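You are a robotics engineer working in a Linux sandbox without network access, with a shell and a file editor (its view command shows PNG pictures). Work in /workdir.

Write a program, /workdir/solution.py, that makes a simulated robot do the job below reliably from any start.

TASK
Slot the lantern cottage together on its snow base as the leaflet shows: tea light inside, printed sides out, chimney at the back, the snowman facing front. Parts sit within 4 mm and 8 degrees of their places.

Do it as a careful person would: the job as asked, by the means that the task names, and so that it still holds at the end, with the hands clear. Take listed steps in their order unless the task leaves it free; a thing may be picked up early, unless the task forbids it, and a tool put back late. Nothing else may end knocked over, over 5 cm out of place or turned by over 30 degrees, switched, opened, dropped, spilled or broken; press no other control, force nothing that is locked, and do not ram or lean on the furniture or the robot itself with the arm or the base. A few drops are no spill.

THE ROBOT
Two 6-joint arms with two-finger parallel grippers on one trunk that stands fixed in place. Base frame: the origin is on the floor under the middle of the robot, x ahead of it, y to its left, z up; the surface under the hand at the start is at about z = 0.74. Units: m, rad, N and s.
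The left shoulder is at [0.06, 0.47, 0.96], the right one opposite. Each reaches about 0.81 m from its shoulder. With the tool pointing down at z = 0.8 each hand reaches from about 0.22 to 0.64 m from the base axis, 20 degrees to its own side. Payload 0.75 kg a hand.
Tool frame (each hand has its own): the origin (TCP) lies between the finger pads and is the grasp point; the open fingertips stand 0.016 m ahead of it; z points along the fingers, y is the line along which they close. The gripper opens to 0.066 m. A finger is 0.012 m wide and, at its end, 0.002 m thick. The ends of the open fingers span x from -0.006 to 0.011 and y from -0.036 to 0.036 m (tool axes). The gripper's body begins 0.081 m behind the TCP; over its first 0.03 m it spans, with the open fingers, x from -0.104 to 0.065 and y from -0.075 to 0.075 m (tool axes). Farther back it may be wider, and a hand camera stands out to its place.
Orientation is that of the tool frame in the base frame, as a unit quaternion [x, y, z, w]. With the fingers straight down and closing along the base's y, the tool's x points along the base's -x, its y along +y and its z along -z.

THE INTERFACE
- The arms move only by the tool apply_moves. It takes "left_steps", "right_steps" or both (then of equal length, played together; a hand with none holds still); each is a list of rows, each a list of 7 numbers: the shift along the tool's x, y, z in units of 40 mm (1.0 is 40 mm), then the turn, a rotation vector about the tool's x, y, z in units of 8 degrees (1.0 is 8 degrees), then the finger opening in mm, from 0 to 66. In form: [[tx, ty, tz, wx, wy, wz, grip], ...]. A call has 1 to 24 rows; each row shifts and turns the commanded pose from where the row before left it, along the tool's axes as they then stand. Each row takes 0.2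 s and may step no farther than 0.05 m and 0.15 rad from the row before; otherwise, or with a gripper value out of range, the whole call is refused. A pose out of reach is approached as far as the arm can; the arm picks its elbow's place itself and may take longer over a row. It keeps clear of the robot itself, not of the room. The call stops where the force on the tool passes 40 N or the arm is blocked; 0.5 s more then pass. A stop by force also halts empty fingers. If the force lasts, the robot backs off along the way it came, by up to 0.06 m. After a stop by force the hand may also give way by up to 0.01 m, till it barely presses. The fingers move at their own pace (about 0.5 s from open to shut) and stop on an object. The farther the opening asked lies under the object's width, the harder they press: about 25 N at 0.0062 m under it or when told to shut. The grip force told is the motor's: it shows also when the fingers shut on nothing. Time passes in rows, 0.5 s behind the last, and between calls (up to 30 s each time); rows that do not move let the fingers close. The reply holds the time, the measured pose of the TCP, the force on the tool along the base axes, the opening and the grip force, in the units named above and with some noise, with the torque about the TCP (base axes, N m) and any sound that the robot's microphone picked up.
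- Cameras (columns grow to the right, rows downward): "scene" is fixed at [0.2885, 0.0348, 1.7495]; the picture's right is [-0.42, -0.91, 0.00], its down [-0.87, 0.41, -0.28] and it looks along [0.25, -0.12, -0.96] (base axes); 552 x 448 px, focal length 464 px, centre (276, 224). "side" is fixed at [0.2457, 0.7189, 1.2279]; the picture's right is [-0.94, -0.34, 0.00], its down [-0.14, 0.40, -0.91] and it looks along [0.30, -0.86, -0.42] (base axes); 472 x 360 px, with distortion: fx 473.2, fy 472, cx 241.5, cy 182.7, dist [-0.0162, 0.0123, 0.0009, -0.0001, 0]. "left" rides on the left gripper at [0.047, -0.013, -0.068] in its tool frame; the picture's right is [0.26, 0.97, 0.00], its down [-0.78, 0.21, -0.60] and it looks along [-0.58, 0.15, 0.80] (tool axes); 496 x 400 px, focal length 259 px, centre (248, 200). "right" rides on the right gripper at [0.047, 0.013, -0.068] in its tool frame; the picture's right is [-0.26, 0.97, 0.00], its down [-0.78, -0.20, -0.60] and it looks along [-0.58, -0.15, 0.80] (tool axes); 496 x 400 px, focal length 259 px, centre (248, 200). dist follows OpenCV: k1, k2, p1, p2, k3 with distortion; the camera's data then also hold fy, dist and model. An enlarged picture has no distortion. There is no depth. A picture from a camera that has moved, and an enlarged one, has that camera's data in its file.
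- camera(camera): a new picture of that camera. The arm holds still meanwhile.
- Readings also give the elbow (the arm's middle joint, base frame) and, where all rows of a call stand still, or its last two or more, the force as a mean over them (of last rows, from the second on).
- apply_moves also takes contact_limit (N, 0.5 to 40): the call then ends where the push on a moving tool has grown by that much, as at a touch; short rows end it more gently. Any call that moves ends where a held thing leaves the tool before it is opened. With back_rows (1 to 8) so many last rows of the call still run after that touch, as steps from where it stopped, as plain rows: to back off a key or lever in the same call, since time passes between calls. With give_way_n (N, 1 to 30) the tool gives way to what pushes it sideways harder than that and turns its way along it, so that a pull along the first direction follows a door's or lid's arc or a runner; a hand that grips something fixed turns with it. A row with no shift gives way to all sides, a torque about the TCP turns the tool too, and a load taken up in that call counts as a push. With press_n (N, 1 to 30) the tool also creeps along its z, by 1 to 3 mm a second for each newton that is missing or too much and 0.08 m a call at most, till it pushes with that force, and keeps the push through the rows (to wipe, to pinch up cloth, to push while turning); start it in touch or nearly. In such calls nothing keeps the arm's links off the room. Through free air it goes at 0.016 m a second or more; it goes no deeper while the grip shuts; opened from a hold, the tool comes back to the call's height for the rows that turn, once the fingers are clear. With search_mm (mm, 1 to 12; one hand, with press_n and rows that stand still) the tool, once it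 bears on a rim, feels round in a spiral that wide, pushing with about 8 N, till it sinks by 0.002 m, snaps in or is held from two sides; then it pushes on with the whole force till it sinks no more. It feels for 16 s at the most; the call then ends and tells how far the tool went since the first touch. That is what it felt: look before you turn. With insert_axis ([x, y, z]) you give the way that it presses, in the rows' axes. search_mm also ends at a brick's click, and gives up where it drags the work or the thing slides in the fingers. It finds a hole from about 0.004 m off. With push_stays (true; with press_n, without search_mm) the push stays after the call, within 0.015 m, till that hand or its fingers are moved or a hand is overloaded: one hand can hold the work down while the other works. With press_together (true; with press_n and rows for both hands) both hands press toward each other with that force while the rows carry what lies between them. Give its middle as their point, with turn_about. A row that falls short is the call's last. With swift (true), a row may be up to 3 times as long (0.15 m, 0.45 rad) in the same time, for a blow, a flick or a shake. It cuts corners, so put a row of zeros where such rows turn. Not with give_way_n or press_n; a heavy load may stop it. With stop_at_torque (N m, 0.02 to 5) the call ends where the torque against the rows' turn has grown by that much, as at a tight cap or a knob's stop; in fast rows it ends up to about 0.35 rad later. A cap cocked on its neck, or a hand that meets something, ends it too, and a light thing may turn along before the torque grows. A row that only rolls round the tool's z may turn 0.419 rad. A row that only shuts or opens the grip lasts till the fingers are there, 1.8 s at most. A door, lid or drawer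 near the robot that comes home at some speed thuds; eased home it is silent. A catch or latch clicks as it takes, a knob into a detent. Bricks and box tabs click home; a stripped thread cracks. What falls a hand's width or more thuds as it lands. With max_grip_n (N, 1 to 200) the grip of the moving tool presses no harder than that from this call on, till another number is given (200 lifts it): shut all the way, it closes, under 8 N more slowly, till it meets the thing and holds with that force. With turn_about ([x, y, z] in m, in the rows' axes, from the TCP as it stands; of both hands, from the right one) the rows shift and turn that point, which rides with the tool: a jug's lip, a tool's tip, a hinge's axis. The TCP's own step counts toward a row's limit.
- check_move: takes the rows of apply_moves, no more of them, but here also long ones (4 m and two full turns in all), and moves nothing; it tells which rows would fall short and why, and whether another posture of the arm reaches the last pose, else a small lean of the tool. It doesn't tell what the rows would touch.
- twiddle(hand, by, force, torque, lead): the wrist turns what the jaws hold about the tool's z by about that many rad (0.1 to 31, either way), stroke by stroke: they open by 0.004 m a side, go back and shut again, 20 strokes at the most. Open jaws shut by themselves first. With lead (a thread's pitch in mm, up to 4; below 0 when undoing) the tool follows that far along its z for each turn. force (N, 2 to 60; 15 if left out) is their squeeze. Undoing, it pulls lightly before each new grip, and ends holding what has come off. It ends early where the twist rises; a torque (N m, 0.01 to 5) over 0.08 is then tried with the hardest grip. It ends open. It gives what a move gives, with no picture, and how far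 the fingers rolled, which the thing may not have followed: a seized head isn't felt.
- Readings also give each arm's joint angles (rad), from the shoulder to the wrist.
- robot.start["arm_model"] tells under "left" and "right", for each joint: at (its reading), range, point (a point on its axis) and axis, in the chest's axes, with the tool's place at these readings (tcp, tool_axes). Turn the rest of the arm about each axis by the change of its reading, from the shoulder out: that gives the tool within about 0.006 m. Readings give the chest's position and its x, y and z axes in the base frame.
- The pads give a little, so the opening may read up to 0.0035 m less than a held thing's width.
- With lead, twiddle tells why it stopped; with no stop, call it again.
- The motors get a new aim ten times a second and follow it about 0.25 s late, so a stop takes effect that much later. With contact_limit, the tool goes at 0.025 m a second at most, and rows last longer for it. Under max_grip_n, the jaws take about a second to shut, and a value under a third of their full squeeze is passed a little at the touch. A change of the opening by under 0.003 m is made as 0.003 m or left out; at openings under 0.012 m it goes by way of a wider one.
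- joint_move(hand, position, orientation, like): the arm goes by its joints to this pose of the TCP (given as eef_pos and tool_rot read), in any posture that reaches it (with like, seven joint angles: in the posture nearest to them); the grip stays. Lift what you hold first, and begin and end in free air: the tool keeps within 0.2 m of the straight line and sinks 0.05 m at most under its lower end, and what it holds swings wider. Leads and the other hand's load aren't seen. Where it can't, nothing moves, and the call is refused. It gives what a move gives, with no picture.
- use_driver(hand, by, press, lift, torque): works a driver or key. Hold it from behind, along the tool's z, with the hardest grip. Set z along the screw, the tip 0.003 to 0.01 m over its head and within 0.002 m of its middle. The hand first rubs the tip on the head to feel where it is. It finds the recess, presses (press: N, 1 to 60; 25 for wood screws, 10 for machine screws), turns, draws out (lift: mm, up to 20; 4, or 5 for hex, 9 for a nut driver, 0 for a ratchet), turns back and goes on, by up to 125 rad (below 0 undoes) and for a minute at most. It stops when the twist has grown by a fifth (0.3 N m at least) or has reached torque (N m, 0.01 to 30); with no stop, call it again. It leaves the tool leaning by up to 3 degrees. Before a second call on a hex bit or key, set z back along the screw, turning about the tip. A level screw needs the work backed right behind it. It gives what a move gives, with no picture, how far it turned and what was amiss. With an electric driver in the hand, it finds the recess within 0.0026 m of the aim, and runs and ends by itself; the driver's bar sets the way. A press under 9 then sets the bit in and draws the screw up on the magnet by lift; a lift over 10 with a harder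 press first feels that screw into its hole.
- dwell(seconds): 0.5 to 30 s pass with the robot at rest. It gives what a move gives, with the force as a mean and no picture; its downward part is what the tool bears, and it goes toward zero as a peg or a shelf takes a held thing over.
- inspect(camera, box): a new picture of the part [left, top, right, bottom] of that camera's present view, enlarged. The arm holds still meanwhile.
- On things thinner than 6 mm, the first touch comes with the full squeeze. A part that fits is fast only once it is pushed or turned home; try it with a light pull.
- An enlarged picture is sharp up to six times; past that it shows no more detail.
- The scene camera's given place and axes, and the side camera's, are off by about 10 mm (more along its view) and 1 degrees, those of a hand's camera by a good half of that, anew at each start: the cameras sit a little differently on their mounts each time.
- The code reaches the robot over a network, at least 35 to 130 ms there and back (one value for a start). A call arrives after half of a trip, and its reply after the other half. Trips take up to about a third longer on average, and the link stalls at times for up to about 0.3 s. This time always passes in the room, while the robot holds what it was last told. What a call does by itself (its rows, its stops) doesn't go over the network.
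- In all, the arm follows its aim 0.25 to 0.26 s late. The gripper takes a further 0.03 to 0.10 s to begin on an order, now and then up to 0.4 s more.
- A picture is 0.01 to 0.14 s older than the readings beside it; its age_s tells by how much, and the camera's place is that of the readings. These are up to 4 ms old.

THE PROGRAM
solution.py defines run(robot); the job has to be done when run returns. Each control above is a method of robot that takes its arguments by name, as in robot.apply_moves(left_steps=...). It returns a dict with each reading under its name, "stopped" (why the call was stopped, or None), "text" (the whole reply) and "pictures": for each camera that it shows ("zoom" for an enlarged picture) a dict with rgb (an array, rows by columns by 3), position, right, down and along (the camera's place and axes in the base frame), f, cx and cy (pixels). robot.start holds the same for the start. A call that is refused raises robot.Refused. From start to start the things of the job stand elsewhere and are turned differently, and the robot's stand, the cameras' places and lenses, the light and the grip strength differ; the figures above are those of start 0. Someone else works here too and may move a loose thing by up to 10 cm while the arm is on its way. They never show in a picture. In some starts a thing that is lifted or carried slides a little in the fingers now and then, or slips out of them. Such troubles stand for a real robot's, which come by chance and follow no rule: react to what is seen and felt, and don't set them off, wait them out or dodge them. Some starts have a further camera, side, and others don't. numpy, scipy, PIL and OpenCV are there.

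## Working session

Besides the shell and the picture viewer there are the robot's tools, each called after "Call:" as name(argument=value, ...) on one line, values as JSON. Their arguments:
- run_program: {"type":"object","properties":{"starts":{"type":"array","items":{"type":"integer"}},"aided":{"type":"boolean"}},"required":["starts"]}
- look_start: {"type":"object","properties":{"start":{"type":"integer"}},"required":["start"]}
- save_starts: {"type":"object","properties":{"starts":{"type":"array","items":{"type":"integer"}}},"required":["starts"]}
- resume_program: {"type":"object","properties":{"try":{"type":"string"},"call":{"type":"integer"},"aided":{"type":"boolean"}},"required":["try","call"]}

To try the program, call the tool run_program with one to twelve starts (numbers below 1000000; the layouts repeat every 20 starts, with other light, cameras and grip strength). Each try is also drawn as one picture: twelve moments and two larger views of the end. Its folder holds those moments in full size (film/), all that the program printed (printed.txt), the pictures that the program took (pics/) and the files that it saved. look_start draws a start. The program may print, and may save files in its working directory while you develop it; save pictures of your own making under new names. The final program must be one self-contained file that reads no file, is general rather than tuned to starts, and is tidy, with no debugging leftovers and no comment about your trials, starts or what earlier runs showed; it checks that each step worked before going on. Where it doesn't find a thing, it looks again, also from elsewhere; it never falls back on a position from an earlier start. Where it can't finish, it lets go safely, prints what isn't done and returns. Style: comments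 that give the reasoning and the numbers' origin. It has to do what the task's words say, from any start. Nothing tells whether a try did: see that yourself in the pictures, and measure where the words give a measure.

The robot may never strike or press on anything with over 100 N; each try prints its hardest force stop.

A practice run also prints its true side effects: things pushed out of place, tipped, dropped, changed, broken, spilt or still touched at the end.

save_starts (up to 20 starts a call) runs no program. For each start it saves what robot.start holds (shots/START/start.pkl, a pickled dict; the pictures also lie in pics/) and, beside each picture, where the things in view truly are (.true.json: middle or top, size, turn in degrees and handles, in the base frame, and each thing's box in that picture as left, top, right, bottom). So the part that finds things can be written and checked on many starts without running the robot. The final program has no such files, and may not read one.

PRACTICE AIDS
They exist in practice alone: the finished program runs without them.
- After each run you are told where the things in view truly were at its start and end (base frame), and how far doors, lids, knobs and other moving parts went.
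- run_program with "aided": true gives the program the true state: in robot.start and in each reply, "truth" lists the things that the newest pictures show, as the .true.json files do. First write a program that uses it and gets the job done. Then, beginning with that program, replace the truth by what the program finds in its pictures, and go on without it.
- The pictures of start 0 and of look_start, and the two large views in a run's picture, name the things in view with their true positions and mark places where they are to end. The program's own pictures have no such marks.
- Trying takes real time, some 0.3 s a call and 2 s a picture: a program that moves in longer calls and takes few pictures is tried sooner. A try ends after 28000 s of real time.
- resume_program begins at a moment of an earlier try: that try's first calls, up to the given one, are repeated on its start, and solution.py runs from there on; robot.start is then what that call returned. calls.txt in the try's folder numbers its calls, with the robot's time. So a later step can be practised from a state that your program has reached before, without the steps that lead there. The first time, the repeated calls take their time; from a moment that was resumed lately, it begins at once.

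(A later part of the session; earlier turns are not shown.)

Call:
run_program(starts=[1002,1009,1004,1007,1010,1011,1013,1016,1017,1018,1019,1022], aided=true)

```text
start 1002: the program ran to its end; ended at 793 s after 411 calls; force stops 0; side effects: none; picture: runs/038_start1002/film.png
truly, at the start (base frame, m): back gable middle [0.55, 0.195, 0.807], turned -90.0 degrees; door gable middle [0.55, 0.09, 0.807], turned -90.0 degrees; side wall middle [0.47, 0.195, 0.788], turned -90.0 degrees; side wall middle [0.47, 0.1, 0.788], turned -90.0 degrees; tall fir foot middle [0.55, -0.275, 0.786], turned -90.0 degrees; tall fir top middle [0.55, -0.37, 0.801], turned -90.0 degrees; short fir foot middle [0.47, -0.275, 0.78], turned -90.0 degrees; short fir top middle [0.47, -0.37, 0.791], turned -90.0 degrees; picket fence middle [0.38, -0.28, 0.774], turned -90.0 degrees; snowman middle [0.38, -0.37, 0.783], turned -90.0 degrees; battery tea light middle [0.365, 0.075, 0.767], turned 90.0 degrees; snowy roof middle [0.37, 0.18, 0.78], turned -90.0 degrees; chimney middle [0.29, -0.15, 0.754], turned 92.0 degrees; snow base middle [0.47, -0.09, 0.759], turned -90.0 degrees; blue project board middle [0.45, -0.09, 0.751], turned -90.0 degrees; leaflet middle [0.73, -0.04, 0.873], turned -95.0 degrees
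truly, at the end (base frame, m): back gable middle [0.511, -0.094, 0.809], turned 90.0 degrees; door gable middle [0.448, -0.094, 0.809], turned -90.0 degrees; side wall middle [0.48, -0.054, 0.79], turned 180.0 degrees; side wall middle [0.479, -0.135, 0.79], turned 0.0 degrees; tall fir foot middle [0.48, -0.006, 0.788], turned -90.0 degrees; tall fir top middle [0.48, -0.007, 0.812], turned 0.0 degrees; short fir foot middle [0.469, -0.183, 0.782], turned -90.0 degrees; short fir top middle [0.469, -0.183, 0.802], turned 0.0 degrees; picket fence middle [0.4, -0.033, 0.776], turned -90.0 degrees; snowman middle [0.402, -0.148, 0.785], turned -90.0 degrees; battery tea light middle [0.48, -0.095, 0.781], turned 80.0 degrees; snowy roof middle [0.478, -0.094, 0.849], turned -90.0 degrees; chimney middle [0.502, -0.094, 0.885], turned 0.0 degrees; blue project board middle [0.434, -0.094, 0.751], turned -90.0 degrees; snow base middle [0.454, -0.094, 0.759], turned -90.0 degrees
c324 DRAW short fir top 3 True True; c376 DRAW fence 3 True True; c411 PRINT The cottage is built.
{'apply_moves': 1888, 'camera': 199, 'inspect': 54} placed 13 real 2487 cpu 207 sim 792 calls 411 pics 120

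start 1009: the program ran to its end; ended at 718 s after 390 calls; force stops 0; side effects: none; picture: runs/038_start1009/film.png
truly, at the start (base frame, m): back gable middle [0.55, 0.245, 0.807], turned -90.0 degrees; door gable middle [0.55, 0.14, 0.807], turned -90.0 degrees; side wall middle [0.47, 0.245, 0.788], turned -90.0 degrees; side wall middle [0.47, 0.15, 0.788], turned -90.0 degrees; tall fir foot middle [0.55, -0.225, 0.786], turned -90.0 degrees; tall fir top middle [0.55, -0.32, 0.801], turned -90.0 degrees; short fir foot middle [0.47, -0.225, 0.78], turned -90.0 degrees; short fir top middle [0.47, -0.32, 0.791], turned -90.0 degrees; picket fence middle [0.38, -0.23, 0.774], turned -90.0 degrees; snowman middle [0.38, -0.32, 0.783], turned -90.0 degrees; battery tea light middle [0.392, 0.129, 0.767], turned 154.0 degrees; snowy roof middle [0.37, 0.23, 0.78], turned -90.0 degrees; chimney middle [0.343, -0.137, 0.764], turned 144.0 degrees; snow base middle [0.47, -0.04, 0.759], turned -90.0 degrees; blue project board middle [0.45, -0.04, 0.751], turned -90.0 degrees; leaflet middle [0.724, -0.03, 0.873], turned -89.0 degrees
truly, at the end (base frame, m): back gable middle [0.511, -0.044, 0.809], turned 90.0 degrees; door gable middle [0.448, -0.043, 0.809], turned -90.0 degrees; side wall middle [0.48, -0.003, 0.79], turned 180.0 degrees; side wall middle [0.48, -0.084, 0.79], turned 0.0 degrees; tall fir foot middle [0.48, 0.045, 0.788], turned -91.0 degrees; tall fir top middle [0.48, 0.045, 0.812], turned -1.0 degrees; short fir foot middle [0.47, -0.131, 0.782], turned -90.0 degrees; short fir top middle [0.47, -0.131, 0.802], turned 0.0 degrees; picket fence middle [0.4, 0.017, 0.776], turned -90.0 degrees; snowman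 middle [0.403, -0.098, 0.785], turned -90.0 degrees; battery tea light middle [0.48, -0.044, 0.781], turned 172.0 degrees; snowy roof middle [0.479, -0.043, 0.849], turned -91.0 degrees; chimney middle [0.503, -0.043, 0.885], turned -91.0 degrees
c390 PRINT The cottage is built.
{'apply_moves': 1730, 'camera': 191, 'inspect': 53} placed 13 real 2353 cpu 214 sim 717 calls 390 pics 115

start 1004: the program ran to its end; ended at 755 s after 410 calls; force stops 0; side effects: none; picture: runs/038_start1004/film.png
truly, at the start (base frame, m): back gable middle [0.55, 0.245, 0.807], turned -90.0 degrees; door gable middle [0.55, 0.14, 0.807], turned -90.0 degrees; side wall middle [0.47, 0.245, 0.788], turned -90.0 degrees; side wall middle [0.47, 0.15, 0.788], turned -90.0 degrees; tall fir foot middle [0.55, -0.225, 0.786], turned -90.0 degrees; tall fir top middle [0.55, -0.32, 0.801], turned -90.0 degrees; short fir foot middle [0.47, -0.225, 0.78], turned -90.0 degrees; short fir top middle [0.47, -0.32, 0.791], turned -90.0 degrees; picket fence middle [0.38, -0.23, 0.774], turned -90.0 degrees; snowman middle [0.38, -0.32, 0.783], turned -90.0 degrees; battery tea light middle [0.365, 0.125, 0.767], turned 90.0 degrees; snowy roof middle [0.322, 0.227, 0.775], turned -30.0 degrees; chimney middle [0.345, -0.11, 0.768], turned -90.0 degrees; snow base middle [0.47, -0.04, 0.759], turned -90.0 degrees; blue project board middle [0.45, -0.04, 0.751], turned -90.0 degrees; leaflet middle [0.729, 0.04, 0.873], turned -86.0 degrees
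truly, at the end (base frame, m): back gable middle [0.517, -0.041, 0.809], turned 90.0 degrees; door gable middle [0.454, -0.041, 0.809], turned -89.0 degrees; side wall middle [0.485, -0.001, 0.79], turned -179.0 degrees; side wall middle [0.486, -0.082, 0.79], turned 1.0 degrees; tall fir foot middle [0.485, 0.047, 0.788], turned -90.0 degrees; tall fir top middle [0.485, 0.047, 0.812], turned 1.0 degrees; short fir foot middle [0.476, -0.13, 0.782], turned -89.0 degrees; short fir top middle [0.477, -0.13, 0.802], turned 0.0 degrees; picket fence middle [0.405, 0.018, 0.776], turned -89.0 degrees; snowman middle [0.409, -0.097, 0.785], turned -89.0 degrees; battery tea light middle [0.486, -0.042, 0.781], turned 107.0 degrees; snowy roof middle [0.485, -0.041, 0.849], turned -89.0 degrees; chimney middle [0.509, -0.041, 0.885], turned 1.0 degrees; folded red t-shirt middle [0.445, 0.655, 0.771], turned -89.0 degrees; folded red t-shirt middle [0.455, 0.66, 0.75], turned -91.0 degrees
c410 PRINT The cottage is built.
{'apply_moves': 1766, 'camera': 192, 'inspect': 47} placed 13 real 2366 cpu 210 sim 755 calls 410 pics 119

start 1007: the program ran to its end; ended at 804 s after 431 calls; force stops 0; side effects: none; picture: runs/038_start1007/film.png
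truly, at the start (base frame, m): back gable middle [0.6, 0.145, 0.807], turned -90.0 degrees; door gable middle [0.6, 0.04, 0.807], turned -90.0 degrees; side wall middle [0.52, 0.145, 0.788], turned -90.0 degrees; side wall middle [0.52, 0.05, 0.788], turned -90.0 degrees; tall fir foot middle [0.6, -0.325, 0.786], turned -90.0 degrees; tall fir top middle [0.6, -0.42, 0.801], turned -90.0 degrees; short fir foot middle [0.52, -0.325, 0.78], turned -90.0 degrees; short fir top middle [0.52, -0.42, 0.791], turned -90.0 degrees; picket fence middle [0.43, -0.33, 0.774], turned -90.0 degrees; snowman middle [0.43, -0.42, 0.783], turned -90.0 degrees; battery tea light middle [0.415, 0.025, 0.767], turned 90.0 degrees; snowy roof middle [0.353, 0.12, 0.775], turned 2.0 degrees; chimney middle [0.395, -0.21, 0.768], turned -90.0 degrees; snow base middle [0.52, -0.14, 0.759], turned -90.0 degrees; blue project board middle [0.5, -0.14, 0.751], turned -90.0 degrees
truly, at the end (base frame, m): back gable middle [0.563, -0.144, 0.809], turned 90.0 degrees; door gable middle [0.5, -0.144, 0.809], turned -90.0 degrees; side wall middle [0.531, -0.103, 0.79], turned 180.0 degrees; side wall middle [0.531, -0.184, 0.79], turned 0.0 degrees; tall fir foot middle [0.532, -0.055, 0.788], turned -90.0 degrees; tall fir top middle [0.531, -0.056, 0.812], turned 0.0 degrees; short fir foot middle [0.521, -0.232, 0.782], turned -90.0 degrees; short fir top middle [0.52, -0.232, 0.802], turned 0.0 degrees; picket fence middle [0.451, -0.083, 0.776], turned -90.0 degrees; snowman middle [0.454, -0.198, 0.785], turned -90.0 degrees; battery tea light middle [0.531, -0.144, 0.781], turned 133.0 degrees; snowy roof middle [0.53, -0.144, 0.849], turned -90.0 degrees; chimney middle [0.554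, -0.143, 0.885], turned -90.0 degrees; folded red t-shirt middle [0.495, 0.555, 0.771], turned -89.0 degrees; folded red t-shirt middle [0.505, 0.559, 0.75], turned -91.0 degrees; blue project board middle [0.486, -0.144, 0.751], turned -90.0 degrees
c431 PRINT The cottage is built.
{'apply_moves': 1890, 'camera': 200, 'inspect': 51} placed 13 real 2500 cpu 212 sim 804 calls 431 pics 121

start 1010: the program ran to its end; ended at 794 s after 421 calls; force stops 0; side effects: none; picture: runs/038_start1010/film.png
truly, at the start (base frame, m): back gable middle [0.55, 0.145, 0.807], turned -90.0 degrees; door gable middle [0.55, 0.04, 0.807], turned -90.0 degrees; side wall middle [0.47, 0.145, 0.788], turned -90.0 degrees; side wall middle [0.47, 0.05, 0.788], turned -90.0 degrees; tall fir foot middle [0.55, -0.325, 0.786], turned -90.0 degrees; tall fir top middle [0.55, -0.42, 0.801], turned -90.0 degrees; short fir foot middle [0.47, -0.325, 0.78], turned -90.0 degrees; short fir top middle [0.47, -0.42, 0.791], turned -90.0 degrees; picket fence middle [0.38, -0.33, 0.774], turned -90.0 degrees; snowman middle [0.38, -0.42, 0.783], turned -90.0 degrees; battery tea light middle [0.365, 0.025, 0.767], turned 90.0 degrees; snowy roof middle [0.322, 0.128, 0.78], turned -131.0 degrees; chimney middle [0.345, -0.21, 0.768], turned -90.0 degrees; snow base middle [0.47, -0.14, 0.759], turned -90.0 degrees; blue project board middle [0.45, -0.14, 0.751], turned -90.0 degrees
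truly, at the end (base frame, m): back gable middle [0.512, -0.147, 0.809], turned 90.0 degrees; door gable middle [0.449, -0.147, 0.809], turned -90.0 degrees; side wall middle [0.481, -0.107, 0.79], turned -180.0 degrees; side wall middle [0.481, -0.188, 0.79], turned 0.0 degrees; tall fir foot middle [0.48, -0.06, 0.788], turned -90.0 degrees; tall fir top middle [0.48, -0.06, 0.812], turned 0.0 degrees; short fir foot middle [0.47, -0.236, 0.782], turned -90.0 degrees; short fir top middle [0.47, -0.236, 0.802], turned 0.0 degrees; picket fence middle [0.401, -0.087, 0.776], turned -90.0 degrees; snowman middle [0.404, -0.203, 0.785], turned -90.0 degrees; battery tea light middle [0.481, -0.148, 0.781], turned 166.0 degrees; snowy roof middle [0.48, -0.147, 0.849], turned -90.0 degrees; chimney middle [0.503, -0.147, 0.885], turned -90.0 degrees; folded red t-shirt middle [0.445, 0.555, 0.771], turned -89.0 degrees; folded red t-shirt middle [0.455, 0.559, 0.75], turned -91.0 degrees; blue project board middle [0.435, -0.148, 0.751], turned -90.0 degrees
c171 regfail 47; c172 regfail 48; c173 regfail 49; c173 PRINT roof: the board isn't seen where it should be; c176 regfail 50; c177 regfail 51; c178 regfail 52; c178 recover TROUBLE the board isn't seen where it should be; c178 PRINT the board isn't seen where it should be; c421 PRINT The cottage is built.
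{'apply_moves': 1897, 'camera': 229, 'inspect': 53} placed 13 real 2569 cpu 233 sim 794 calls 421 pics 129

start 1011: the program ran to its end; ended at 1052 s after 528 calls; force stops 0; side effects: none; picture: runs/038_start1011/film.png
truly, at the start (base frame, m): back gable middle [0.55, 0.245, 0.807], turned -90.0 degrees; door gable middle [0.55, 0.14, 0.807], turned -90.0 degrees; side wall middle [0.47, 0.245, 0.788], turned -90.0 degrees; side wall middle [0.47, 0.15, 0.788], turned -90.0 degrees; tall fir foot middle [0.55, -0.225, 0.786], turned -90.0 degrees; tall fir top middle [0.55, -0.32, 0.801], turned -90.0 degrees; short fir foot middle [0.47, -0.225, 0.78], turned -90.0 degrees; short fir top middle [0.47, -0.32, 0.791], turned -90.0 degrees; picket fence middle [0.38, -0.23, 0.774], turned -90.0 degrees; snowman middle [0.38, -0.32, 0.783], turned -90.0 degrees; battery tea light middle [0.365, 0.125, 0.767], turned 90.0 degrees; snowy roof middle [0.37, 0.23, 0.78], turned -90.0 degrees; chimney middle [0.336, -0.148, 0.758], turned -176.0 degrees; snow base middle [0.47, -0.04, 0.759], turned -90.0 degrees; blue project board middle [0.45, -0.04, 0.751], turned -90.0 degrees; leaflet middle [0.715, 0.019, 0.873], turned -87.0 degrees
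truly, at the end (base frame, m): back gable middle [0.512, -0.042, 0.809], turned 89.0 degrees; door gable middle [0.449, -0.042, 0.809], turned -91.0 degrees; side wall middle [0.481, -0.002, 0.79], turned 179.0 degrees; side wall middle [0.48, -0.083, 0.79], turned -1.0 degrees; tall fir foot middle [0.481, 0.045, 0.788], turned -90.0 degrees; tall fir top middle [0.481, 0.045, 0.812], turned -1.0 degrees; short fir foot middle [0.47, -0.13, 0.782], turned -91.0 degrees; short fir top middle [0.47, -0.13, 0.802], turned 0.0 degrees; picket fence middle [0.401, 0.018, 0.776], turned -91.0 degrees; snowman middle [0.403, -0.096, 0.785], turned -91.0 degrees; battery tea light middle [0.481, -0.043, 0.781], turned 110.0 degrees; snowy roof middle [0.479, -0.042, 0.849], turned -91.0 degrees; chimney middle [0.503, -0.042, 0.885], turned -1.0 degrees
c239 seat TROUBLE the roof has left its place; c239 PRINT chimney: the roof has left its place; c528 PRINT The cottage is built.
{'apply_moves': 2315, 'camera': 259, 'inspect': 70} placed 13 real 3074 cpu 285 sim 1051 calls 528 pics 159

start 1013: the program ran to its end; ended at 778 s after 445 calls; force stops 0; side effects: none; picture: runs/038_start1013/film.png
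truly, at the start (base frame, m): back gable middle [0.6, 0.245, 0.807], turned -90.0 degrees; door gable middle [0.6, 0.14, 0.807], turned -90.0 degrees; side wall middle [0.52, 0.245, 0.788], turned -90.0 degrees; side wall middle [0.52, 0.15, 0.788], turned -90.0 degrees; tall fir foot middle [0.6, -0.225, 0.786], turned -90.0 degrees; tall fir top middle [0.6, -0.32, 0.801], turned -90.0 degrees; short fir foot middle [0.52, -0.225, 0.78], turned -90.0 degrees; short fir top middle [0.52, -0.32, 0.791], turned -90.0 degrees; picket fence middle [0.43, -0.23, 0.774], turned -90.0 degrees; snowman middle [0.43, -0.32, 0.783], turned -90.0 degrees; battery tea light middle [0.415, 0.125, 0.767], turned 90.0 degrees; snowy roof middle [0.42, 0.23, 0.78], turned -90.0 degrees; chimney middle [0.395, -0.11, 0.768], turned -90.0 degrees; blue project board middle [0.5, -0.04, 0.751], turned -90.0 degrees; snow base middle [0.52, -0.04, 0.759], turned -90.0 degrees
truly, at the end (base frame, m): back gable middle [0.562, -0.049, 0.809], turned 89.0 degrees; door gable middle [0.498, -0.047, 0.809], turned -91.0 degrees; side wall middle [0.531, -0.008, 0.79], turned 178.0 degrees; side wall middle [0.529, -0.089, 0.79], turned -2.0 degrees; tall fir foot middle [0.532, 0.039, 0.788], turned -91.0 degrees; tall fir top middle [0.532, 0.039, 0.812], turned -2.0 degrees; short fir foot middle [0.517, -0.136, 0.782], turned -91.0 degrees; short fir top middle [0.517, -0.135, 0.802], turned -2.0 degrees; picket fence middle [0.451, 0.014, 0.776], turned -92.0 degrees; snowman middle [0.452, -0.101, 0.785], turned -92.0 degrees; battery tea light middle [0.531, -0.049, 0.781], turned 170.0 degrees; snowy roof middle [0.53, -0.048, 0.849], turned -91.0 degrees; chimney middle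 [0.554, -0.049, 0.885], turned -1.0 degrees
c445 PRINT The cottage is built.
{'apply_moves': 1847, 'camera': 201, 'inspect': 65} placed 13 real 2456 cpu 200 sim 777 calls 445 pics 125

start 1016: the program ran to its end; ended at 941 s after 497 calls; force stops 0; side effects: none; picture: runs/038_start1016/film.png
truly, at the start (base frame, m): back gable middle [0.55, 0.195, 0.807], turned -90.0 degrees; door gable middle [0.55, 0.09, 0.807], turned -90.0 degrees; side wall middle [0.47, 0.195, 0.788], turned -90.0 degrees; side wall middle [0.47, 0.1, 0.788], turned -90.0 degrees; tall fir foot middle [0.55, -0.275, 0.786], turned -90.0 degrees; tall fir top middle [0.55, -0.37, 0.801], turned -90.0 degrees; short fir foot middle [0.47, -0.275, 0.78], turned -90.0 degrees; short fir top middle [0.47, -0.37, 0.791], turned -90.0 degrees; picket fence middle [0.38, -0.28, 0.774], turned -90.0 degrees; snowman middle [0.38, -0.37, 0.783], turned -90.0 degrees; battery tea light middle [0.365, 0.075, 0.767], turned 90.0 degrees; snowy roof middle [0.317, -0.034, 0.78], turned 73.0 degrees; chimney middle [0.345, -0.16, 0.768], turned -90.0 degrees; snow base middle [0.47, -0.09, 0.759], turned -90.0 degrees; blue project board middle [0.45, -0.09, 0.751], turned -90.0 degrees
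truly, at the end (base frame, m): back gable middle [0.507, -0.096, 0.809], turned 91.0 degrees; door gable middle [0.444, -0.097, 0.809], turned -89.0 degrees; side wall middle [0.475, -0.056, 0.79], turned -179.0 degrees; side wall middle [0.476, -0.137, 0.79], turned 1.0 degrees; tall fir foot middle [0.475, -0.008, 0.788], turned -89.0 degrees; tall fir top middle [0.475, -0.009, 0.812], turned 0.0 degrees; short fir foot middle [0.466, -0.185, 0.782], turned -89.0 degrees; short fir top middle [0.467, -0.185, 0.802], turned 1.0 degrees; picket fence middle [0.395, -0.037, 0.776], turned -90.0 degrees; snowman middle [0.399, -0.152, 0.785], turned -89.0 degrees; battery tea light middle [0.475, -0.097, 0.781], turned 133.0 degrees; snowy roof middle [0.475, -0.096, 0.849], turned -89.0 degrees; chimney middle [0.499, -0.096, 0.885], turned 0.0 degrees; blue project board middle [0.43, -0.097, 0.751], turned -89.0 degrees; snow base middle [0.45, -0.097, 0.759], turned -89.0 degrees
c181 regfail 49; c182 regfail 50; c183 regfail 51; c183 PRINT roof: the board isn't seen where it should be; c213 seat TROUBLE the roof has left its place; c213 PRINT chimney: the roof has left its place; c497 PRINT The cottage is built.
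{'apply_moves': 2051, 'camera': 257, 'inspect': 64} placed 13 real 2795 cpu 271 sim 940 calls 497 pics 154

start 1017: the program ran to its end; ended at 830 s after 429 calls; force stops 0; side effects: none; picture: runs/038_start1017/film.png
truly, at the start (base frame, m): back gable middle [0.65, 0.245, 0.807], turned -90.0 degrees; door gable middle [0.65, 0.14, 0.807], turned -90.0 degrees; side wall middle [0.57, 0.245, 0.788], turned -90.0 degrees; side wall middle [0.57, 0.15, 0.788], turned -90.0 degrees; tall fir foot middle [0.65, -0.225, 0.786], turned -90.0 degrees; tall fir top middle [0.65, -0.32, 0.801], turned -90.0 degrees; short fir foot middle [0.57, -0.225, 0.78], turned -90.0 degrees; short fir top middle [0.57, -0.32, 0.791], turned -90.0 degrees; picket fence middle [0.48, -0.23, 0.774], turned -90.0 degrees; snowman middle [0.48, -0.32, 0.783], turned -90.0 degrees; battery tea light middle [0.465, 0.125, 0.767], turned 90.0 degrees; snowy roof middle [0.417, 0.224, 0.775], turned -4.0 degrees; chimney middle [0.445, -0.11, 0.768], turned -90.0 degrees; blue project board middle [0.55, -0.04, 0.751], turned -90.0 degrees; snow base middle [0.57, -0.04, 0.759], turned -90.0 degrees
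truly, at the end (base frame, m): back gable middle [0.614, -0.043, 0.809], turned 90.0 degrees; door gable middle [0.551, -0.042, 0.809], turned -90.0 degrees; side wall middle [0.583, -0.002, 0.79], turned 180.0 degrees; side wall middle [0.583, -0.083, 0.79], turned 0.0 degrees; tall fir foot middle [0.583, 0.046, 0.788], turned -90.0 degrees; tall fir top middle [0.583, 0.046, 0.812], turned -180.0 degrees; short fir foot middle [0.573, -0.13, 0.782], turned -90.0 degrees; short fir top middle [0.572, -0.13, 0.802], turned 0.0 degrees; picket fence middle [0.503, 0.018, 0.776], turned -90.0 degrees; snowman middle [0.506, -0.097, 0.785], turned -90.0 degrees; battery tea light middle [0.584, -0.043, 0.781], turned 50.0 degrees; snowy roof middle [0.582, -0.043, 0.849], turned -90.0 degrees; chimney middle [0.606, -0.043, 0.885], turned 180.0 degrees; folded red t-shirt middle [0.545, 0.655, 0.771], turned -89.0 degrees
c337 DRAW short fir top 3 True True; c370 DRAW snowman 3 True True; c391 DRAW fence 3 True True; c429 PRINT The cottage is built.
{'apply_moves': 2004, 'camera': 209, 'inspect': 58} placed 13 real 2662 cpu 226 sim 830 calls 429 pics 121

start 1018: the program ran to its end; ended at 873 s after 450 calls; force stops 0; side effects: none; picture: runs/038_start1018/film.png
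truly, at the start (base frame, m): back gable middle [0.6, 0.245, 0.807], turned -90.0 degrees; door gable middle [0.6, 0.14, 0.807], turned -90.0 degrees; side wall middle [0.52, 0.245, 0.788], turned -90.0 degrees; side wall middle [0.52, 0.15, 0.788], turned -90.0 degrees; tall fir foot middle [0.6, -0.225, 0.786], turned -90.0 degrees; tall fir top middle [0.6, -0.32, 0.801], turned -90.0 degrees; short fir foot middle [0.52, -0.225, 0.78], turned -90.0 degrees; short fir top middle [0.52, -0.32, 0.791], turned -90.0 degrees; picket fence middle [0.43, -0.23, 0.774], turned -90.0 degrees; snowman middle [0.43, -0.32, 0.783], turned -90.0 degrees; battery tea light middle [0.409, 0.131, 0.767], turned -119.0 degrees; snowy roof middle [0.42, 0.23, 0.78], turned -90.0 degrees; chimney middle [0.348, -0.126, 0.752], turned -14.0 degrees; blue project board middle [0.5, -0.04, 0.751], turned -90.0 degrees; snow base middle [0.52, -0.04, 0.759], turned -90.0 degrees
truly, at the end (base frame, m): back gable middle [0.565, -0.036, 0.809], turned 92.0 degrees; door gable middle [0.502, -0.038, 0.809], turned -88.0 degrees; side wall middle [0.532, 0.004, 0.79], turned -178.0 degrees; side wall middle [0.535, -0.078, 0.79], turned 2.0 degrees; tall fir foot middle [0.531, 0.051, 0.788], turned -88.0 degrees; tall fir top middle [0.531, 0.051, 0.812], turned 2.0 degrees; short fir foot middle [0.527, -0.125, 0.782], turned -88.0 degrees; short fir top middle [0.527, -0.125, 0.802], turned 2.0 degrees; picket fence middle [0.451, 0.02, 0.776], turned -88.0 degrees; snowman middle [0.459, -0.095, 0.785], turned -88.0 degrees; battery tea light middle [0.534, -0.038, 0.781], turned -130.0 degrees; snowy roof middle [0.533, -0.037, 0.849], turned -87.0 degrees; chimney middle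 [0.557, -0.036, 0.885], turned 92.0 degrees; folded red t-shirt middle [0.495, 0.655, 0.771], turned -89.0 degrees; folded red t-shirt middle [0.505, 0.659, 0.75], turned -91.0 degrees
c450 PRINT The cottage is built.
{'apply_moves': 1931, 'camera': 223, 'inspect': 66} placed 13 real 2617 cpu 251 sim 873 calls 450 pics 137

start 1019: the program ran to its end; ended at 732 s after 381 calls; force stops 0; side effects: none; picture: runs/038_start1019/film.png
truly, at the start (base frame, m): back gable middle [0.5, 0.195, 0.807], turned -90.0 degrees; door gable middle [0.5, 0.09, 0.807], turned -90.0 degrees; side wall middle [0.42, 0.195, 0.788], turned -90.0 degrees; side wall middle [0.42, 0.1, 0.788], turned -90.0 degrees; tall fir foot middle [0.5, -0.275, 0.786], turned -90.0 degrees; tall fir top middle [0.5, -0.37, 0.801], turned -90.0 degrees; short fir foot middle [0.42, -0.275, 0.78], turned -90.0 degrees; short fir top middle [0.42, -0.37, 0.791], turned -90.0 degrees; picket fence middle [0.33, -0.28, 0.774], turned -90.0 degrees; snowman middle [0.33, -0.37, 0.783], turned -90.0 degrees; battery tea light middle [0.315, 0.075, 0.767], turned 90.0 degrees; snowy roof middle [0.352, 0.191, 0.78], turned 107.0 degrees; chimney middle [0.295, -0.16, 0.768], turned -90.0 degrees; snow base middle [0.42, -0.09, 0.759], turned -90.0 degrees; blue project board middle [0.4, -0.09, 0.751], turned -90.0 degrees; leaflet middle [0.698, -0.068, 0.873], turned -100.0 degrees
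truly, at the end (base frame, m): back gable middle [0.464, -0.094, 0.809], turned 90.0 degrees; door gable middle [0.401, -0.095, 0.809], turned -89.0 degrees; side wall middle [0.432, -0.054, 0.79], turned -180.0 degrees; side wall middle [0.433, -0.135, 0.79], turned 0.0 degrees; tall fir foot middle [0.432, -0.007, 0.788], turned -90.0 degrees; tall fir top middle [0.432, -0.007, 0.813], turned 0.0 degrees; short fir foot middle [0.423, -0.182, 0.782], turned -91.0 degrees; short fir top middle [0.423, -0.182, 0.802], turned 0.0 degrees; picket fence middle [0.352, -0.035, 0.776], turned -90.0 degrees; snowman middle [0.356, -0.15, 0.785], turned -90.0 degrees; battery tea light middle [0.433, -0.095, 0.781], turned 103.0 degrees; snowy roof middle [0.431, -0.094, 0.849], turned -89.0 degrees; chimney middle [0.455, -0.094, 0.885], turned -180.0 degrees; snow base middle [0.408, -0.095, 0.759], turned -90.0 degrees; blue project board middle [0.387, -0.094, 0.751], turned -90.0 degrees
c289 DRAW short fir top 3 True True; c319 DRAW snowman 3 True True; c343 DRAW fence 3 True True; c381 PRINT The cottage is built.
{'apply_moves': 1690, 'camera': 197, 'inspect': 54} placed 13 real 2268 cpu 194 sim 731 calls 381 pics 114

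start 1022: the program ran to its end; ended at 919 s after 461 calls; force stops 0; side effects: none; picture: runs/038_start1022/film.png
truly, at the start (base frame, m): back gable middle [0.55, 0.195, 0.807], turned -90.0 degrees; door gable middle [0.55, 0.09, 0.807], turned -90.0 degrees; side wall middle [0.47, 0.195, 0.788], turned -90.0 degrees; side wall middle [0.47, 0.1, 0.788], turned -90.0 degrees; tall fir foot middle [0.55, -0.275, 0.786], turned -90.0 degrees; tall fir top middle [0.55, -0.37, 0.801], turned -90.0 degrees; short fir foot middle [0.47, -0.275, 0.78], turned -90.0 degrees; short fir top middle [0.47, -0.37, 0.791], turned -90.0 degrees; picket fence middle [0.38, -0.28, 0.774], turned -90.0 degrees; snowman middle [0.38, -0.37, 0.783], turned -90.0 degrees; battery tea light middle [0.365, 0.075, 0.767], turned 90.0 degrees; snowy roof middle [0.37, 0.18, 0.78], turned -90.0 degrees; chimney middle [0.29, -0.15, 0.754], turned 92.0 degrees; snow base middle [0.47, -0.09, 0.759], turned -90.0 degrees; blue project board middle [0.45, -0.09, 0.751], turned -90.0 degrees
truly, at the end (base frame, m): back gable middle [0.511, -0.093, 0.809], turned 90.0 degrees; door gable middle [0.448, -0.093, 0.809], turned -90.0 degrees; side wall middle [0.48, -0.052, 0.79], turned 180.0 degrees; side wall middle [0.48, -0.133, 0.79], turned 0.0 degrees; tall fir foot middle [0.48, -0.004, 0.788], turned -90.0 degrees; tall fir top middle [0.48, -0.004, 0.812], turned 0.0 degrees; short fir foot middle [0.469, -0.181, 0.782], turned -90.0 degrees; short fir top middle [0.469, -0.18, 0.802], turned 0.0 degrees; picket fence middle [0.4, -0.032, 0.776], turned -90.0 degrees; snowman middle [0.402, -0.147, 0.785], turned -91.0 degrees; battery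 tea light middle [0.48, -0.094, 0.781], turned 80.0 degrees; snowy roof middle [0.478, -0.093, 0.849], turned -90.0 degrees; chimney middle [0.502, -0.093, 0.885], turned -179.0 degrees; folded red t-shirt middle [0.445, 0.605, 0.771], turned -89.0 degrees; folded red t-shirt middle [0.455, 0.609, 0.75], turned -91.0 degrees; blue project board middle [0.434, -0.093, 0.751], turned -90.0 degrees
c461 PRINT The cottage is built.
{'apply_moves': 2010, 'camera': 230, 'inspect': 65} placed 13 real 2692 cpu 248 sim 919 calls 461 pics 142
```

```bash
cd /workdir; mkdir -p bak/h; cp dev/p[1-9]_*.py bak/h/; for r in 1010:44:56 1016:46:66; do IFS=: read s a b <<<"$r"; echo == $s; awk -v a="#$a " -v b="#$b " 'index($0,a){p=1} p{print} index($0,b){exit}' runs/038_start$s/trace.txt | cut -c1-200; done
```

```text
== 1010
  #44 c164 l z1.0 ok 0.87/233 dh [-0.1 -0.5  0.6  0.1 -0.2  0.1]
  #45 c165 l z2.4 | door gable 0.97/85 [-0.  -0.1  0.1  0.  -0.2 -0.1]
  sits c165 door gable True [ 0.4  0.1  0.1 -0.1 -0.1  0.1]
  # | back gable 0.86/89 [-0.4 -0.   0.   0.   0.2  0.1]
  sits c165 back gable True [-0.5 -0.1 -0.1  0.   0.  -0.1]
  # | right wall 1.00/65 [ 0.  -0.3 -0.6  0.  -0.  -0. ]
  sits c165 right wall True [-0.4  0.7  0.6  0.5 -0.  -0.1]
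  # | left wall 0.83/126 [-0.6  0.6  0.1  0.  -0.1 -0.2]
  sits c165 left wall True [-0.4 -0.5 -0.3 -0.2 -0.1 -0. ]
  review c165 True
grasp c165 t316 roof lean 0
  travel c166 l to [-148.1  267.3  110.6] err [ 1.3 -2.8  3.7 -1.1 -1.2 -0.4] t325
  #46 c167 l z1.0 ok 0.88/137 dh [-0.1  0.   0.1  0.   0.  -0.1] | roof 0.92/120 [ 0.   0.4 -0.2 -0.1  0.1 -0.4]
  set_grip c169 l 0 -> 1.8
  draw c170 [-0.2 -0.3 31.6 -0.1 -0.1 -0.3] [ 0.4  0.1 -4.9]
  #47 c171 l z1.0 FAIL 0.44/60 dh [0. 0. 0. 0. 0. 0.]
*** regfail 47
  #48 c172 l z1.0 FAIL 0.44/59 dh [0. 0. 0. 0. 0. 0.]
*** regfail 48
  #49 c173 l z1.0 FAIL 0.42/58 dh [0. 0. 0. 0. 0. 0.]
*** regfail 49
*** PRINT roof: the board isn't seen where it should be
recover c173 t332 roof lost=False
  #50 c176 l z1.0 FAIL 0.40/55 dh [0. 0. 0. 0. 0. 0.]
*** regfail 50
  #51 c177 l z1.0 FAIL 0.47/59 dh [0. 0. 0. 0. 0. 0.]
*** regfail 51
  #52 c178 l z1.0 FAIL 0.40/50 dh [0. 0. 0. 0. 0. 0.]
*** regfail 52
*** recover TROUBLE the board isn't seen where it should be
*** PRINT the board isn't seen where it should be
  #53 c179 l z1.0 ok 0.51/63 dh [-1.3  0.7 -0.2 -0.  -0.   0. ] | roof 0.88/86 [-0.5  0.   0.  -0.   0.1  0.1]
set_down c179 t340 roof [-105.  270.    0.]
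  travel c180 l to [-104.   270.    82.3] err [-0.4 -1.5 -2.4  0.2  0.5  0.4] t352
  #54 c181 l z1.0 ok 0.96/48 dh [ 1.4 -0.1  0.1 -0.1  0.1  0. ] | roof 0.94/92 [-0.   0.  -0.1  0.  -0.  -0. ]
  sink c183 4.7 -> [-104.9  270.2   63.5] F [-3.9  1.1 14.8]
let_go c183 t355 err [ 131.4 -270.2   67.4   -0.3   -0.6    0.2]
  set_grip c184 l 15 -> 14.8
find c185 t359 roof
  travel c186 l to [-145.6  270.3  271.3] err [ 0.3  3.8  0.6  0.3 -0.6  0.8] t362
  #55 c187 l z1.0 ok 0.92/186 dh [ 0.1  0.5 -0.8 -0.1 -0.1 -0.1]
  #56 c187 search roof True [-106.1  270.2   30. ] [0.0, -0.0, 1.0] 0
== 1016
  #46 c174 l z1.0 ok 0.79/238 dh [-0.  -0.  -0.1  0.1  0.  -0.1]
  #47 c175 l z2.4 | door gable 0.95/84 [ 0.  -0.2  0.1  0.1 -0.3  0.3]
  sits c175 door gable True [ 0.3  0.2 -0.1 -0.3 -0.3 -0.1]
  # | back gable 0.82/65 [-0.   0.1  0.  -0.  -0.   0.1]
  sits c175 back gable True [-0.1 -0.4 -0.   0.3 -0.2 -0.1]
  # | right wall 0.98/53 [-0.2 -0.7  0.   0.   0.5 -0.2]
  sits c175 right wall True [-0.9 -0.   0.1 -0.1 -0.2 -0.1]
  # | left wall 0.83/120 [-0.5  0.5  0.3  0.3  0.1 -0. ]
  sits c175 left wall True [-0.5 -0.3 -0.3 -0.2 -0.1 -0.2]
  review c175 True
grasp c175 t333 roof lean 1
  travel c176 l to [-153.5   57.   111.3] err [ 1.7 -3.6  5.6 -0.6 -0.8  0.2] t343
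  #48 c177 l z1.0 ok 0.77/96 dh [ 0.8 -0.3 -0.2  0.   0.2 -0. ] | roof 0.84/113 [-0.2  0.2 -0.8 -0.2  0.5  0.1]
  set_grip c179 l 0 -> 1.7
  draw c180 [-1.2  2.2 28.8  0.1 -0.2 -0.4] [-0.6  0.3 -5.6]
  #49 c181 l z1.0 FAIL 0.44/69 dh [0. 0. 0. 0. 0. 0.]
*** regfail 49
  #50 c182 l z1.0 FAIL 0.45/73 dh [0. 0. 0. 0. 0. 0.]
*** regfail 50
  #51 c183 l z1.0 FAIL 0.21/35 dh [0. 0. 0. 0. 0. 0.]
*** regfail 51
*** PRINT roof: the board isn't seen where it should be
recover c183 t351 roof lost=False
  #52 c186 l z1.0 ok 0.65/96 dh [-0.1  0.3  0.3  0.1 -0.1  0.1] | roof 0.93/137 [ 0.4  0.1 -0.2 -0.1 -0.2  0.1]
  #53 c187 l z1.0 ok 0.64/95 dh [-0.8 -0.6 -0.5  0.  -0.1 -0. ] | roof 0.94/135 [ 0.  -0.   0.1 -0.1  0.   0. ]
seat c187 t358 roof [25.1 -0.2 68.6]
  travel c189 l to [ 27.2  -0.5 158. ] err [ 0.8  0.4 -0.9  0.   0.3  0.2] t370
  #54 c190 l z1.0 ok 0.92/194 dh [ 0.5 -0.1  0.6  0.   0.1 -0. ] | roof 0.95/71 [-1.   0.1 -6.2  0.   1.1  0. ]
  #55 c192 l z1.0 ok 0.92/190 dh [ 0. -0. -0.  0.  0. -0.] | roof 0.94/66 [ 0.1 -0.1 -0.5 -0.  -0.2 -0. ]
  settle c195 True [-0.3  0.9 -5.4] [ 2.1 -1.4 -0.2] [0.8 0.4 1.5]
  dip c196 4.7 -> [ 26.5  -0.6 112.1] F [-1.6  1.5  4.7]
  dip c197 2.2 -> [ 25.8  -0.4 111.9] F [-4.4  4.6  5.6]
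  dip c198 2.2 -> [ 25.4  -0.1 108.7] F [-6.7  5.6  3.5]
  dip c199 2.2 -> [ 25.7  -0.4 108.6] F [0.6 0.1 7.5]
  sink c200 8.9 -> [ 26.9  -0.2 104.5] F [-5.1  5.1 11. ]
let_go c200 t383 err [-1.9  0.2 -7.7 -0.5 -0.5 -0. ]
  set_grip c201 l 15 -> 14.8
  #56 c203 l z1.0 ok 0.89/228 dh [ 0.1 -0.3 -0.1 -0.   0.  -0. ] | roof 0.69/42 [ 0.3 -0.1  0.4  0.1  0.2  0. ]
  sits c203 roof True [-0.5  0.2 -0.4 -0.1 -0.2 -0. ]
grasp c203 t387 chimney lean 1
  travel c204 l to [-124.1  -69.1   78. ] err [-0.1 -1.2  3.7 -0.3 -0.6 -0.5] t394
  #57 c205 l z1.0 ok 0.92/205 dh [ 0.  -0.4 -0.1  0.1  0.   0. ] | chimney 0.91/29 [-0.4 -0.8  0.  -0.  -0.   0.1]
  settle c207 True [ 0.5 -0.8  0.3]
  set_grip c208 l 0 -> 14.8
  draw c209 [-1.4  1.6 25.9  0.4  0.2  0.1] [ 0.  -1.2 -5.1]
  #58 c210 l z1.0 ok 0.92/172 dh [-0.3 -0.1 -0.3 -0.   0.  -0. ] | chimney 0.93/27 [-0.   0.2  0.7 -0.   0.   0. ]
seat c210 t402 chimney [ 49.6  -0.3 128.9]
  travel c211 l to [ 50.6  -0.4 170.5] err [ 0.2 -1.   2.8 -0.3 -0.2  0.5] t407
  #59 c212 l z1.0 ok 0.79/266 dh [-0.1  0.2  0.1  0.1  0.1  0. ] | chimney 0.90/19 [-0.  -0.2 -0.1 -0.4  0.   0. ]
  #60 c213 l z1.0 ok 0.89/250 dh [-0.2 -0.3  0.7  0.  -0.   0.1] | roof 0.71/47 [-5.  -0.   0.3  0.   0.5  0.7]
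  sits c213 roof False [ 4.6  0.1 -0.7 -0.2 -0.7 -0.8]
*** seat TROUBLE the roof has left its place
*** PRINT chimney: the roof has left its place
recover c213 t407 chimney lost=False
  #61 c214 l z1.0 ok 0.90/301 dh [-0.1 -0.1  0.4  0.  -0.   0. ] | chimney 0.90/19 [-0.  0.  0. -0.  0.  0.]
  #62 c215 l z1.0 ok 0.90/307 dh [-0.1 -0.1  0.3  0.  -0.   0. ] | chimney 0.90/19 [-0.  0.  0. -0.  0.  0.]
set_down c215 t407 chimney [-105.   -10.     9.5]
  travel c216 l to [-104.1  -10.1   48.6] err [-0.1 -1.4  1.6 -0.3 -0.1  0.2] t418
  #63 c217 l z1.0 ok 0.96/109 dh [ 1.  -0.1 -0.7  0.   0.1  0. ] | chimney 1.00/28 [-0.   0.2  0.1  0.4  0.   0. ]
  sink c219 6.2 -> [-105.1   -8.1   28.8] F [-3.5  4.8  9.7]
let_go c219 t421 err [155.3   7.7 118.8  -0.5  -0.1   0.1]
  set_grip c220 l 28 -> 27.8
review c221 t425 
  travel c222 l to [ 42.4  98.8 208.3] err [-1.4 -0.5 -0.5 -0.2  0.3 -0.1] t431
  #64 c223 l z1.0 ok 0.80/243 dh [-0.6  0.4 -0.1  0.  -0.2  0. ]
  #65 c224 l z2.4 | door gable 0.91/20 [-0.   0.2 -0.  -0.1 -2.2  0. ]
  sits c224 door gable True [ 2.   0.1 -0.  -0.3  1.9 -0.1]
  # | back gable 1.00/11 [ 0.1  0.  -0.   0.   0.1  0.1]
  sits c224 back gable True [ 0.1 -0.2  0.   0.3 -0.1 -0.2]
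  review c224 False
find c224 t431 chimney
  travel c225 l to [-145.4   -8.2  254.9] err [-0.5  0.6 -0.4  0.4 -0.1 -0.3] t438
  #66 c226 l z1.0 ok 0.83/302 dh [ 0.9 -0.2 -0.1  0.   0.1 -0.1]
```

```bash
cd /workdir; grep -n "left its place" -B16 -A4 runs/038_start1011/trace.txt | cut -c1-200; for s in 1002 1017 1019; do grep -h "DRAW" -B3 -A1 runs/038_start$s/trace.txt | cut -c1-170; done
```

```text
237-find c224 t439 chimney
238-  travel c226 l to [-144.4   -8.1  255. ] err [-2.4 -0.1  0.9 -0.2 -0.  -0.4] t446
239-  #65 c227 l z1.0 ok 0.82/332 dh [ 0.6 -0.2 -0.4  0.3 -0.  -0.1]
240-  #66 c228 l z2.3 ok 0.80/311 dh [-0.1 -0.4  0.4 -0.   0.  -0. ]
241-  #67 c228 search chimney True [-105.4   -8.5   14.5] [0.0, -0.0, 1.0] 2
242-grasp c228 t446 chimney lean 0
243-  travel c230 l to [-105.3   -8.5   74.5] err [ 2.3 -1.5  2.5 -0.  -0.1 -0.1] t462
244-  #68 c231 l z1.0 ok 0.99/151 dh [-0.  -0.8  0.4  0.2  0.   0.1] | chimney 1.00/29 [-0.   0.3  0.  -0.   0.  -0.9]
245-  set_grip c233 l 0 -> 14.9
246-  draw c234 [ 0.9  0.  28.5  0.1 -0.2  0.1] [ 1.3 -0.5 -4.9]
247-  #69 c235 l z1.0 ok 0.99/139 dh [ 0.   0.  -0.3  0.   0.   0. ] | chimney 0.90/36 [-0.2 -0.   0.1  0.   0.6 -0. ]
248-seat c235 t469 chimney [ 47.7   0.3 129.1]
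249-  travel c237 l to [ 49.1   0.4 170.5] err [-2.1 -1.2 -6.8  0.1  0.7 -0.1] t479
250-  #70 c238 l z1.0 ok 0.88/286 dh [-0.4 -0.5  0.4  0.2  0.2 -0. ] | chimney 0.91/31 [-0.1 -0.   0.   0.   0.5 -0. ]
251-  #71 c239 l z1.0 ok 0.96/242 dh [ 0.4 -0.1  0.  -0.  -0.   0. ] | roof 0.96/74 [-1.5  0.  -0.4  0.2 -0.2 -1. ]
252-  sits c239 roof False [ 3.3  0.3 -0.1  0.2  0.2  0.3]
253:*** seat TROUBLE the roof has left its place
254:*** PRINT chimney: the roof has left its place
255-recover c239 t479 chimney lost=False
256-  #72 c240 l z1.0 ok 0.96/310 dh [ 0.1 -0.   0.  -0.  -0.   0. ] | chimney 0.89/31 [-0.  -0.  -0.   0.   0.1 -0. ]
257-  #73 c241 l z1.0 ok 0.96/309 dh [ 0.  0.  0. -0.  0.  0.] | chimney 0.89/31 [-0.  0. -0.  0.  0. -0.]
258-set_down c241 t479 chimney [-105.   -10.     9.5]
  draw c322 [-9.  -0.3 31.4  0.3 -6.2 -0.2] [ 6.   1.5 -2.4]
  draw c323 [ 2.3 -0.   8.3 -0.  -0.6  0.5] [-8.9 -1.  22.2]
  draw c324 [ 1.8 -1.  31.1  0.2 -0.2  0.2] [-0.6 -0.9 -4.5]
*** DRAW short fir top 3 True True
  #90 c325 r z1.0 ok 0.99/277 dh [-0.3  0.1 -0.1  0.   0.1  0.1] | short fir top 0.89/32 [-0.5  0.3 -0.1  0.2  0.3 -0. ]
--
  draw c374 [-10.6   0.7  31.3   0.   -6.5  -0.1] [ 3.9  2.9 -4.4]
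  draw c375 [-0.7 -0.1  6.1 -0.2 -0.1  0.7] [-11.6  -4.2  29.9]
  draw c376 [ 2.8  0.1 31.  -0.1 -0.2  0.5] [ 1.   0.8 -4.9]
*** DRAW fence 3 True True
  #105 c377 r z1.0 ok 0.93/209 dh [ 0.2 -0.2 -0.  -0.  -0.1  0.1] | fence 0.88/29 [-0.   0.2  0.9 -0.1  0.1  0. ]
  draw c335 [-9.9  0.6 31.9 -0.1 -6.2 -0.3] [ 6.6 -1.  -2.1]
  draw c336 [ 2.2 -0.2  8.4 -0.1 -0.6  0.7] [-9.7  0.2 18. ]
  draw c337 [ 2.9 -0.8 30.7  0.1 -0.2  0.2] [ 0.9 -0.2 -6. ]
*** DRAW short fir top 3 True True
  #91 c338 r z1.0 ok 0.93/257 dh [ 0.1  0.3 -0.3 -0.   0.   0. ] | short fir top 0.87/27 [-0.5 -0.3  0.6 -0.2  0.3 -0.2]
--
  draw c368 [-9.6 -0.1 30.5 -0.1 -6.1  0.4] [ 5.1 -0.2 -1.9]
  draw c369 [ 0.6 -0.7  7.1 -0.4 -0.4  0.3] [-12.6   1.1  29.5]
  draw c370 [ 2.  -2.1 30.2 -0.4 -0.3  0.5] [ 0.6  0.  -5.7]
*** DRAW snowman 3 True True
  #100 c371 r z1.0 ok 0.94/228 dh [-0.   0.1 -0.1 -0.1 -0.  -0. ] | snowman 0.88/23 [ 0.  -0.5  0.2 -0.2 -0.   0. ]
--
  draw c389 [-10.3   0.4  31.6   0.   -6.4   0.3] [ 5.7  1.6 -3.1]
  draw c390 [-1.1  0.3  7.1 -0.4 -0.3  0.6] [-13.5  -2.2  29.7]
  draw c391 [ 0.6 -0.2 30.7 -0.2 -0.2  0.3] [ 0.9  0.  -5.2]
*** DRAW fence 3 True True
  #106 c392 r z1.0 ok 0.93/226 dh [-0.3 -0.1 -0.4 -0.  -0.1  0. ] | fence 0.77/23 [ 0.  -0.3  0.5  0.1  0.1  0. ]
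  draw c287 [-10.2   1.4  31.4   0.   -6.2   0.4] [ 6.2  2.9 -3.8]
  draw c288 [ 2.5  0.2  8.2 -0.1 -0.8  1.2] [-10.4  -2.7  24.8]
  draw c289 [ 2.3 -0.3 29.7 -0.1 -0.1  0.2] [-0.2 -0.5 -5.2]
*** DRAW short fir top 3 True True
  #84 c290 r z1.0 ok 0.97/247 dh [-0.  -0.2 -0.1 -0.  -0.  -0.1] | short fir top 0.94/31 [-0.3  0.2  0.3  0.1  0.2  0.1]
--
  draw c317 [-9.8  0.3 32.2 -0.  -6.5  0.2] [ 5.4  0.2 -3.6]
  draw c318 [ 1.   0.3  4.4  0.5 -0.2 -0.3] [-10.8  -1.5  26. ]
  draw c319 [ 1.6 -0.1 30.6  0.2 -0.4  0.1] [ 0.   0.3 -5.5]
*** DRAW snowman 3 True True
  #93 c320 r z1.0 ok 0.98/153 dh [ 0.1  0.2 -0.1  0.   0.   0. ] | snowman 0.83/19 [-0.2  0.5  1.2 -0.  -0.   0.1]
--
  draw c341 [-10.6  -0.4  31.7   0.1  -5.9  -0. ] [ 3.9  4.4 -3.2]
  draw c342 [-0.3 -0.6  6.  -0.4 -0.1  0.6] [-11.6  -5.9  29.1]
  draw c343 [ 2.2 -0.8 30.4 -0.   0.1  0.2] [-0.2 -0.5 -4.9]
*** DRAW fence 3 True True
  #99 c344 r z1.0 ok 0.95/157 dh [-0.2 -0.3 -0.  -0.1 -0.1  0.1] | fence 0.77/23 [ 0.  -0.6  1.3 -0.3  0.2  0.1]
```

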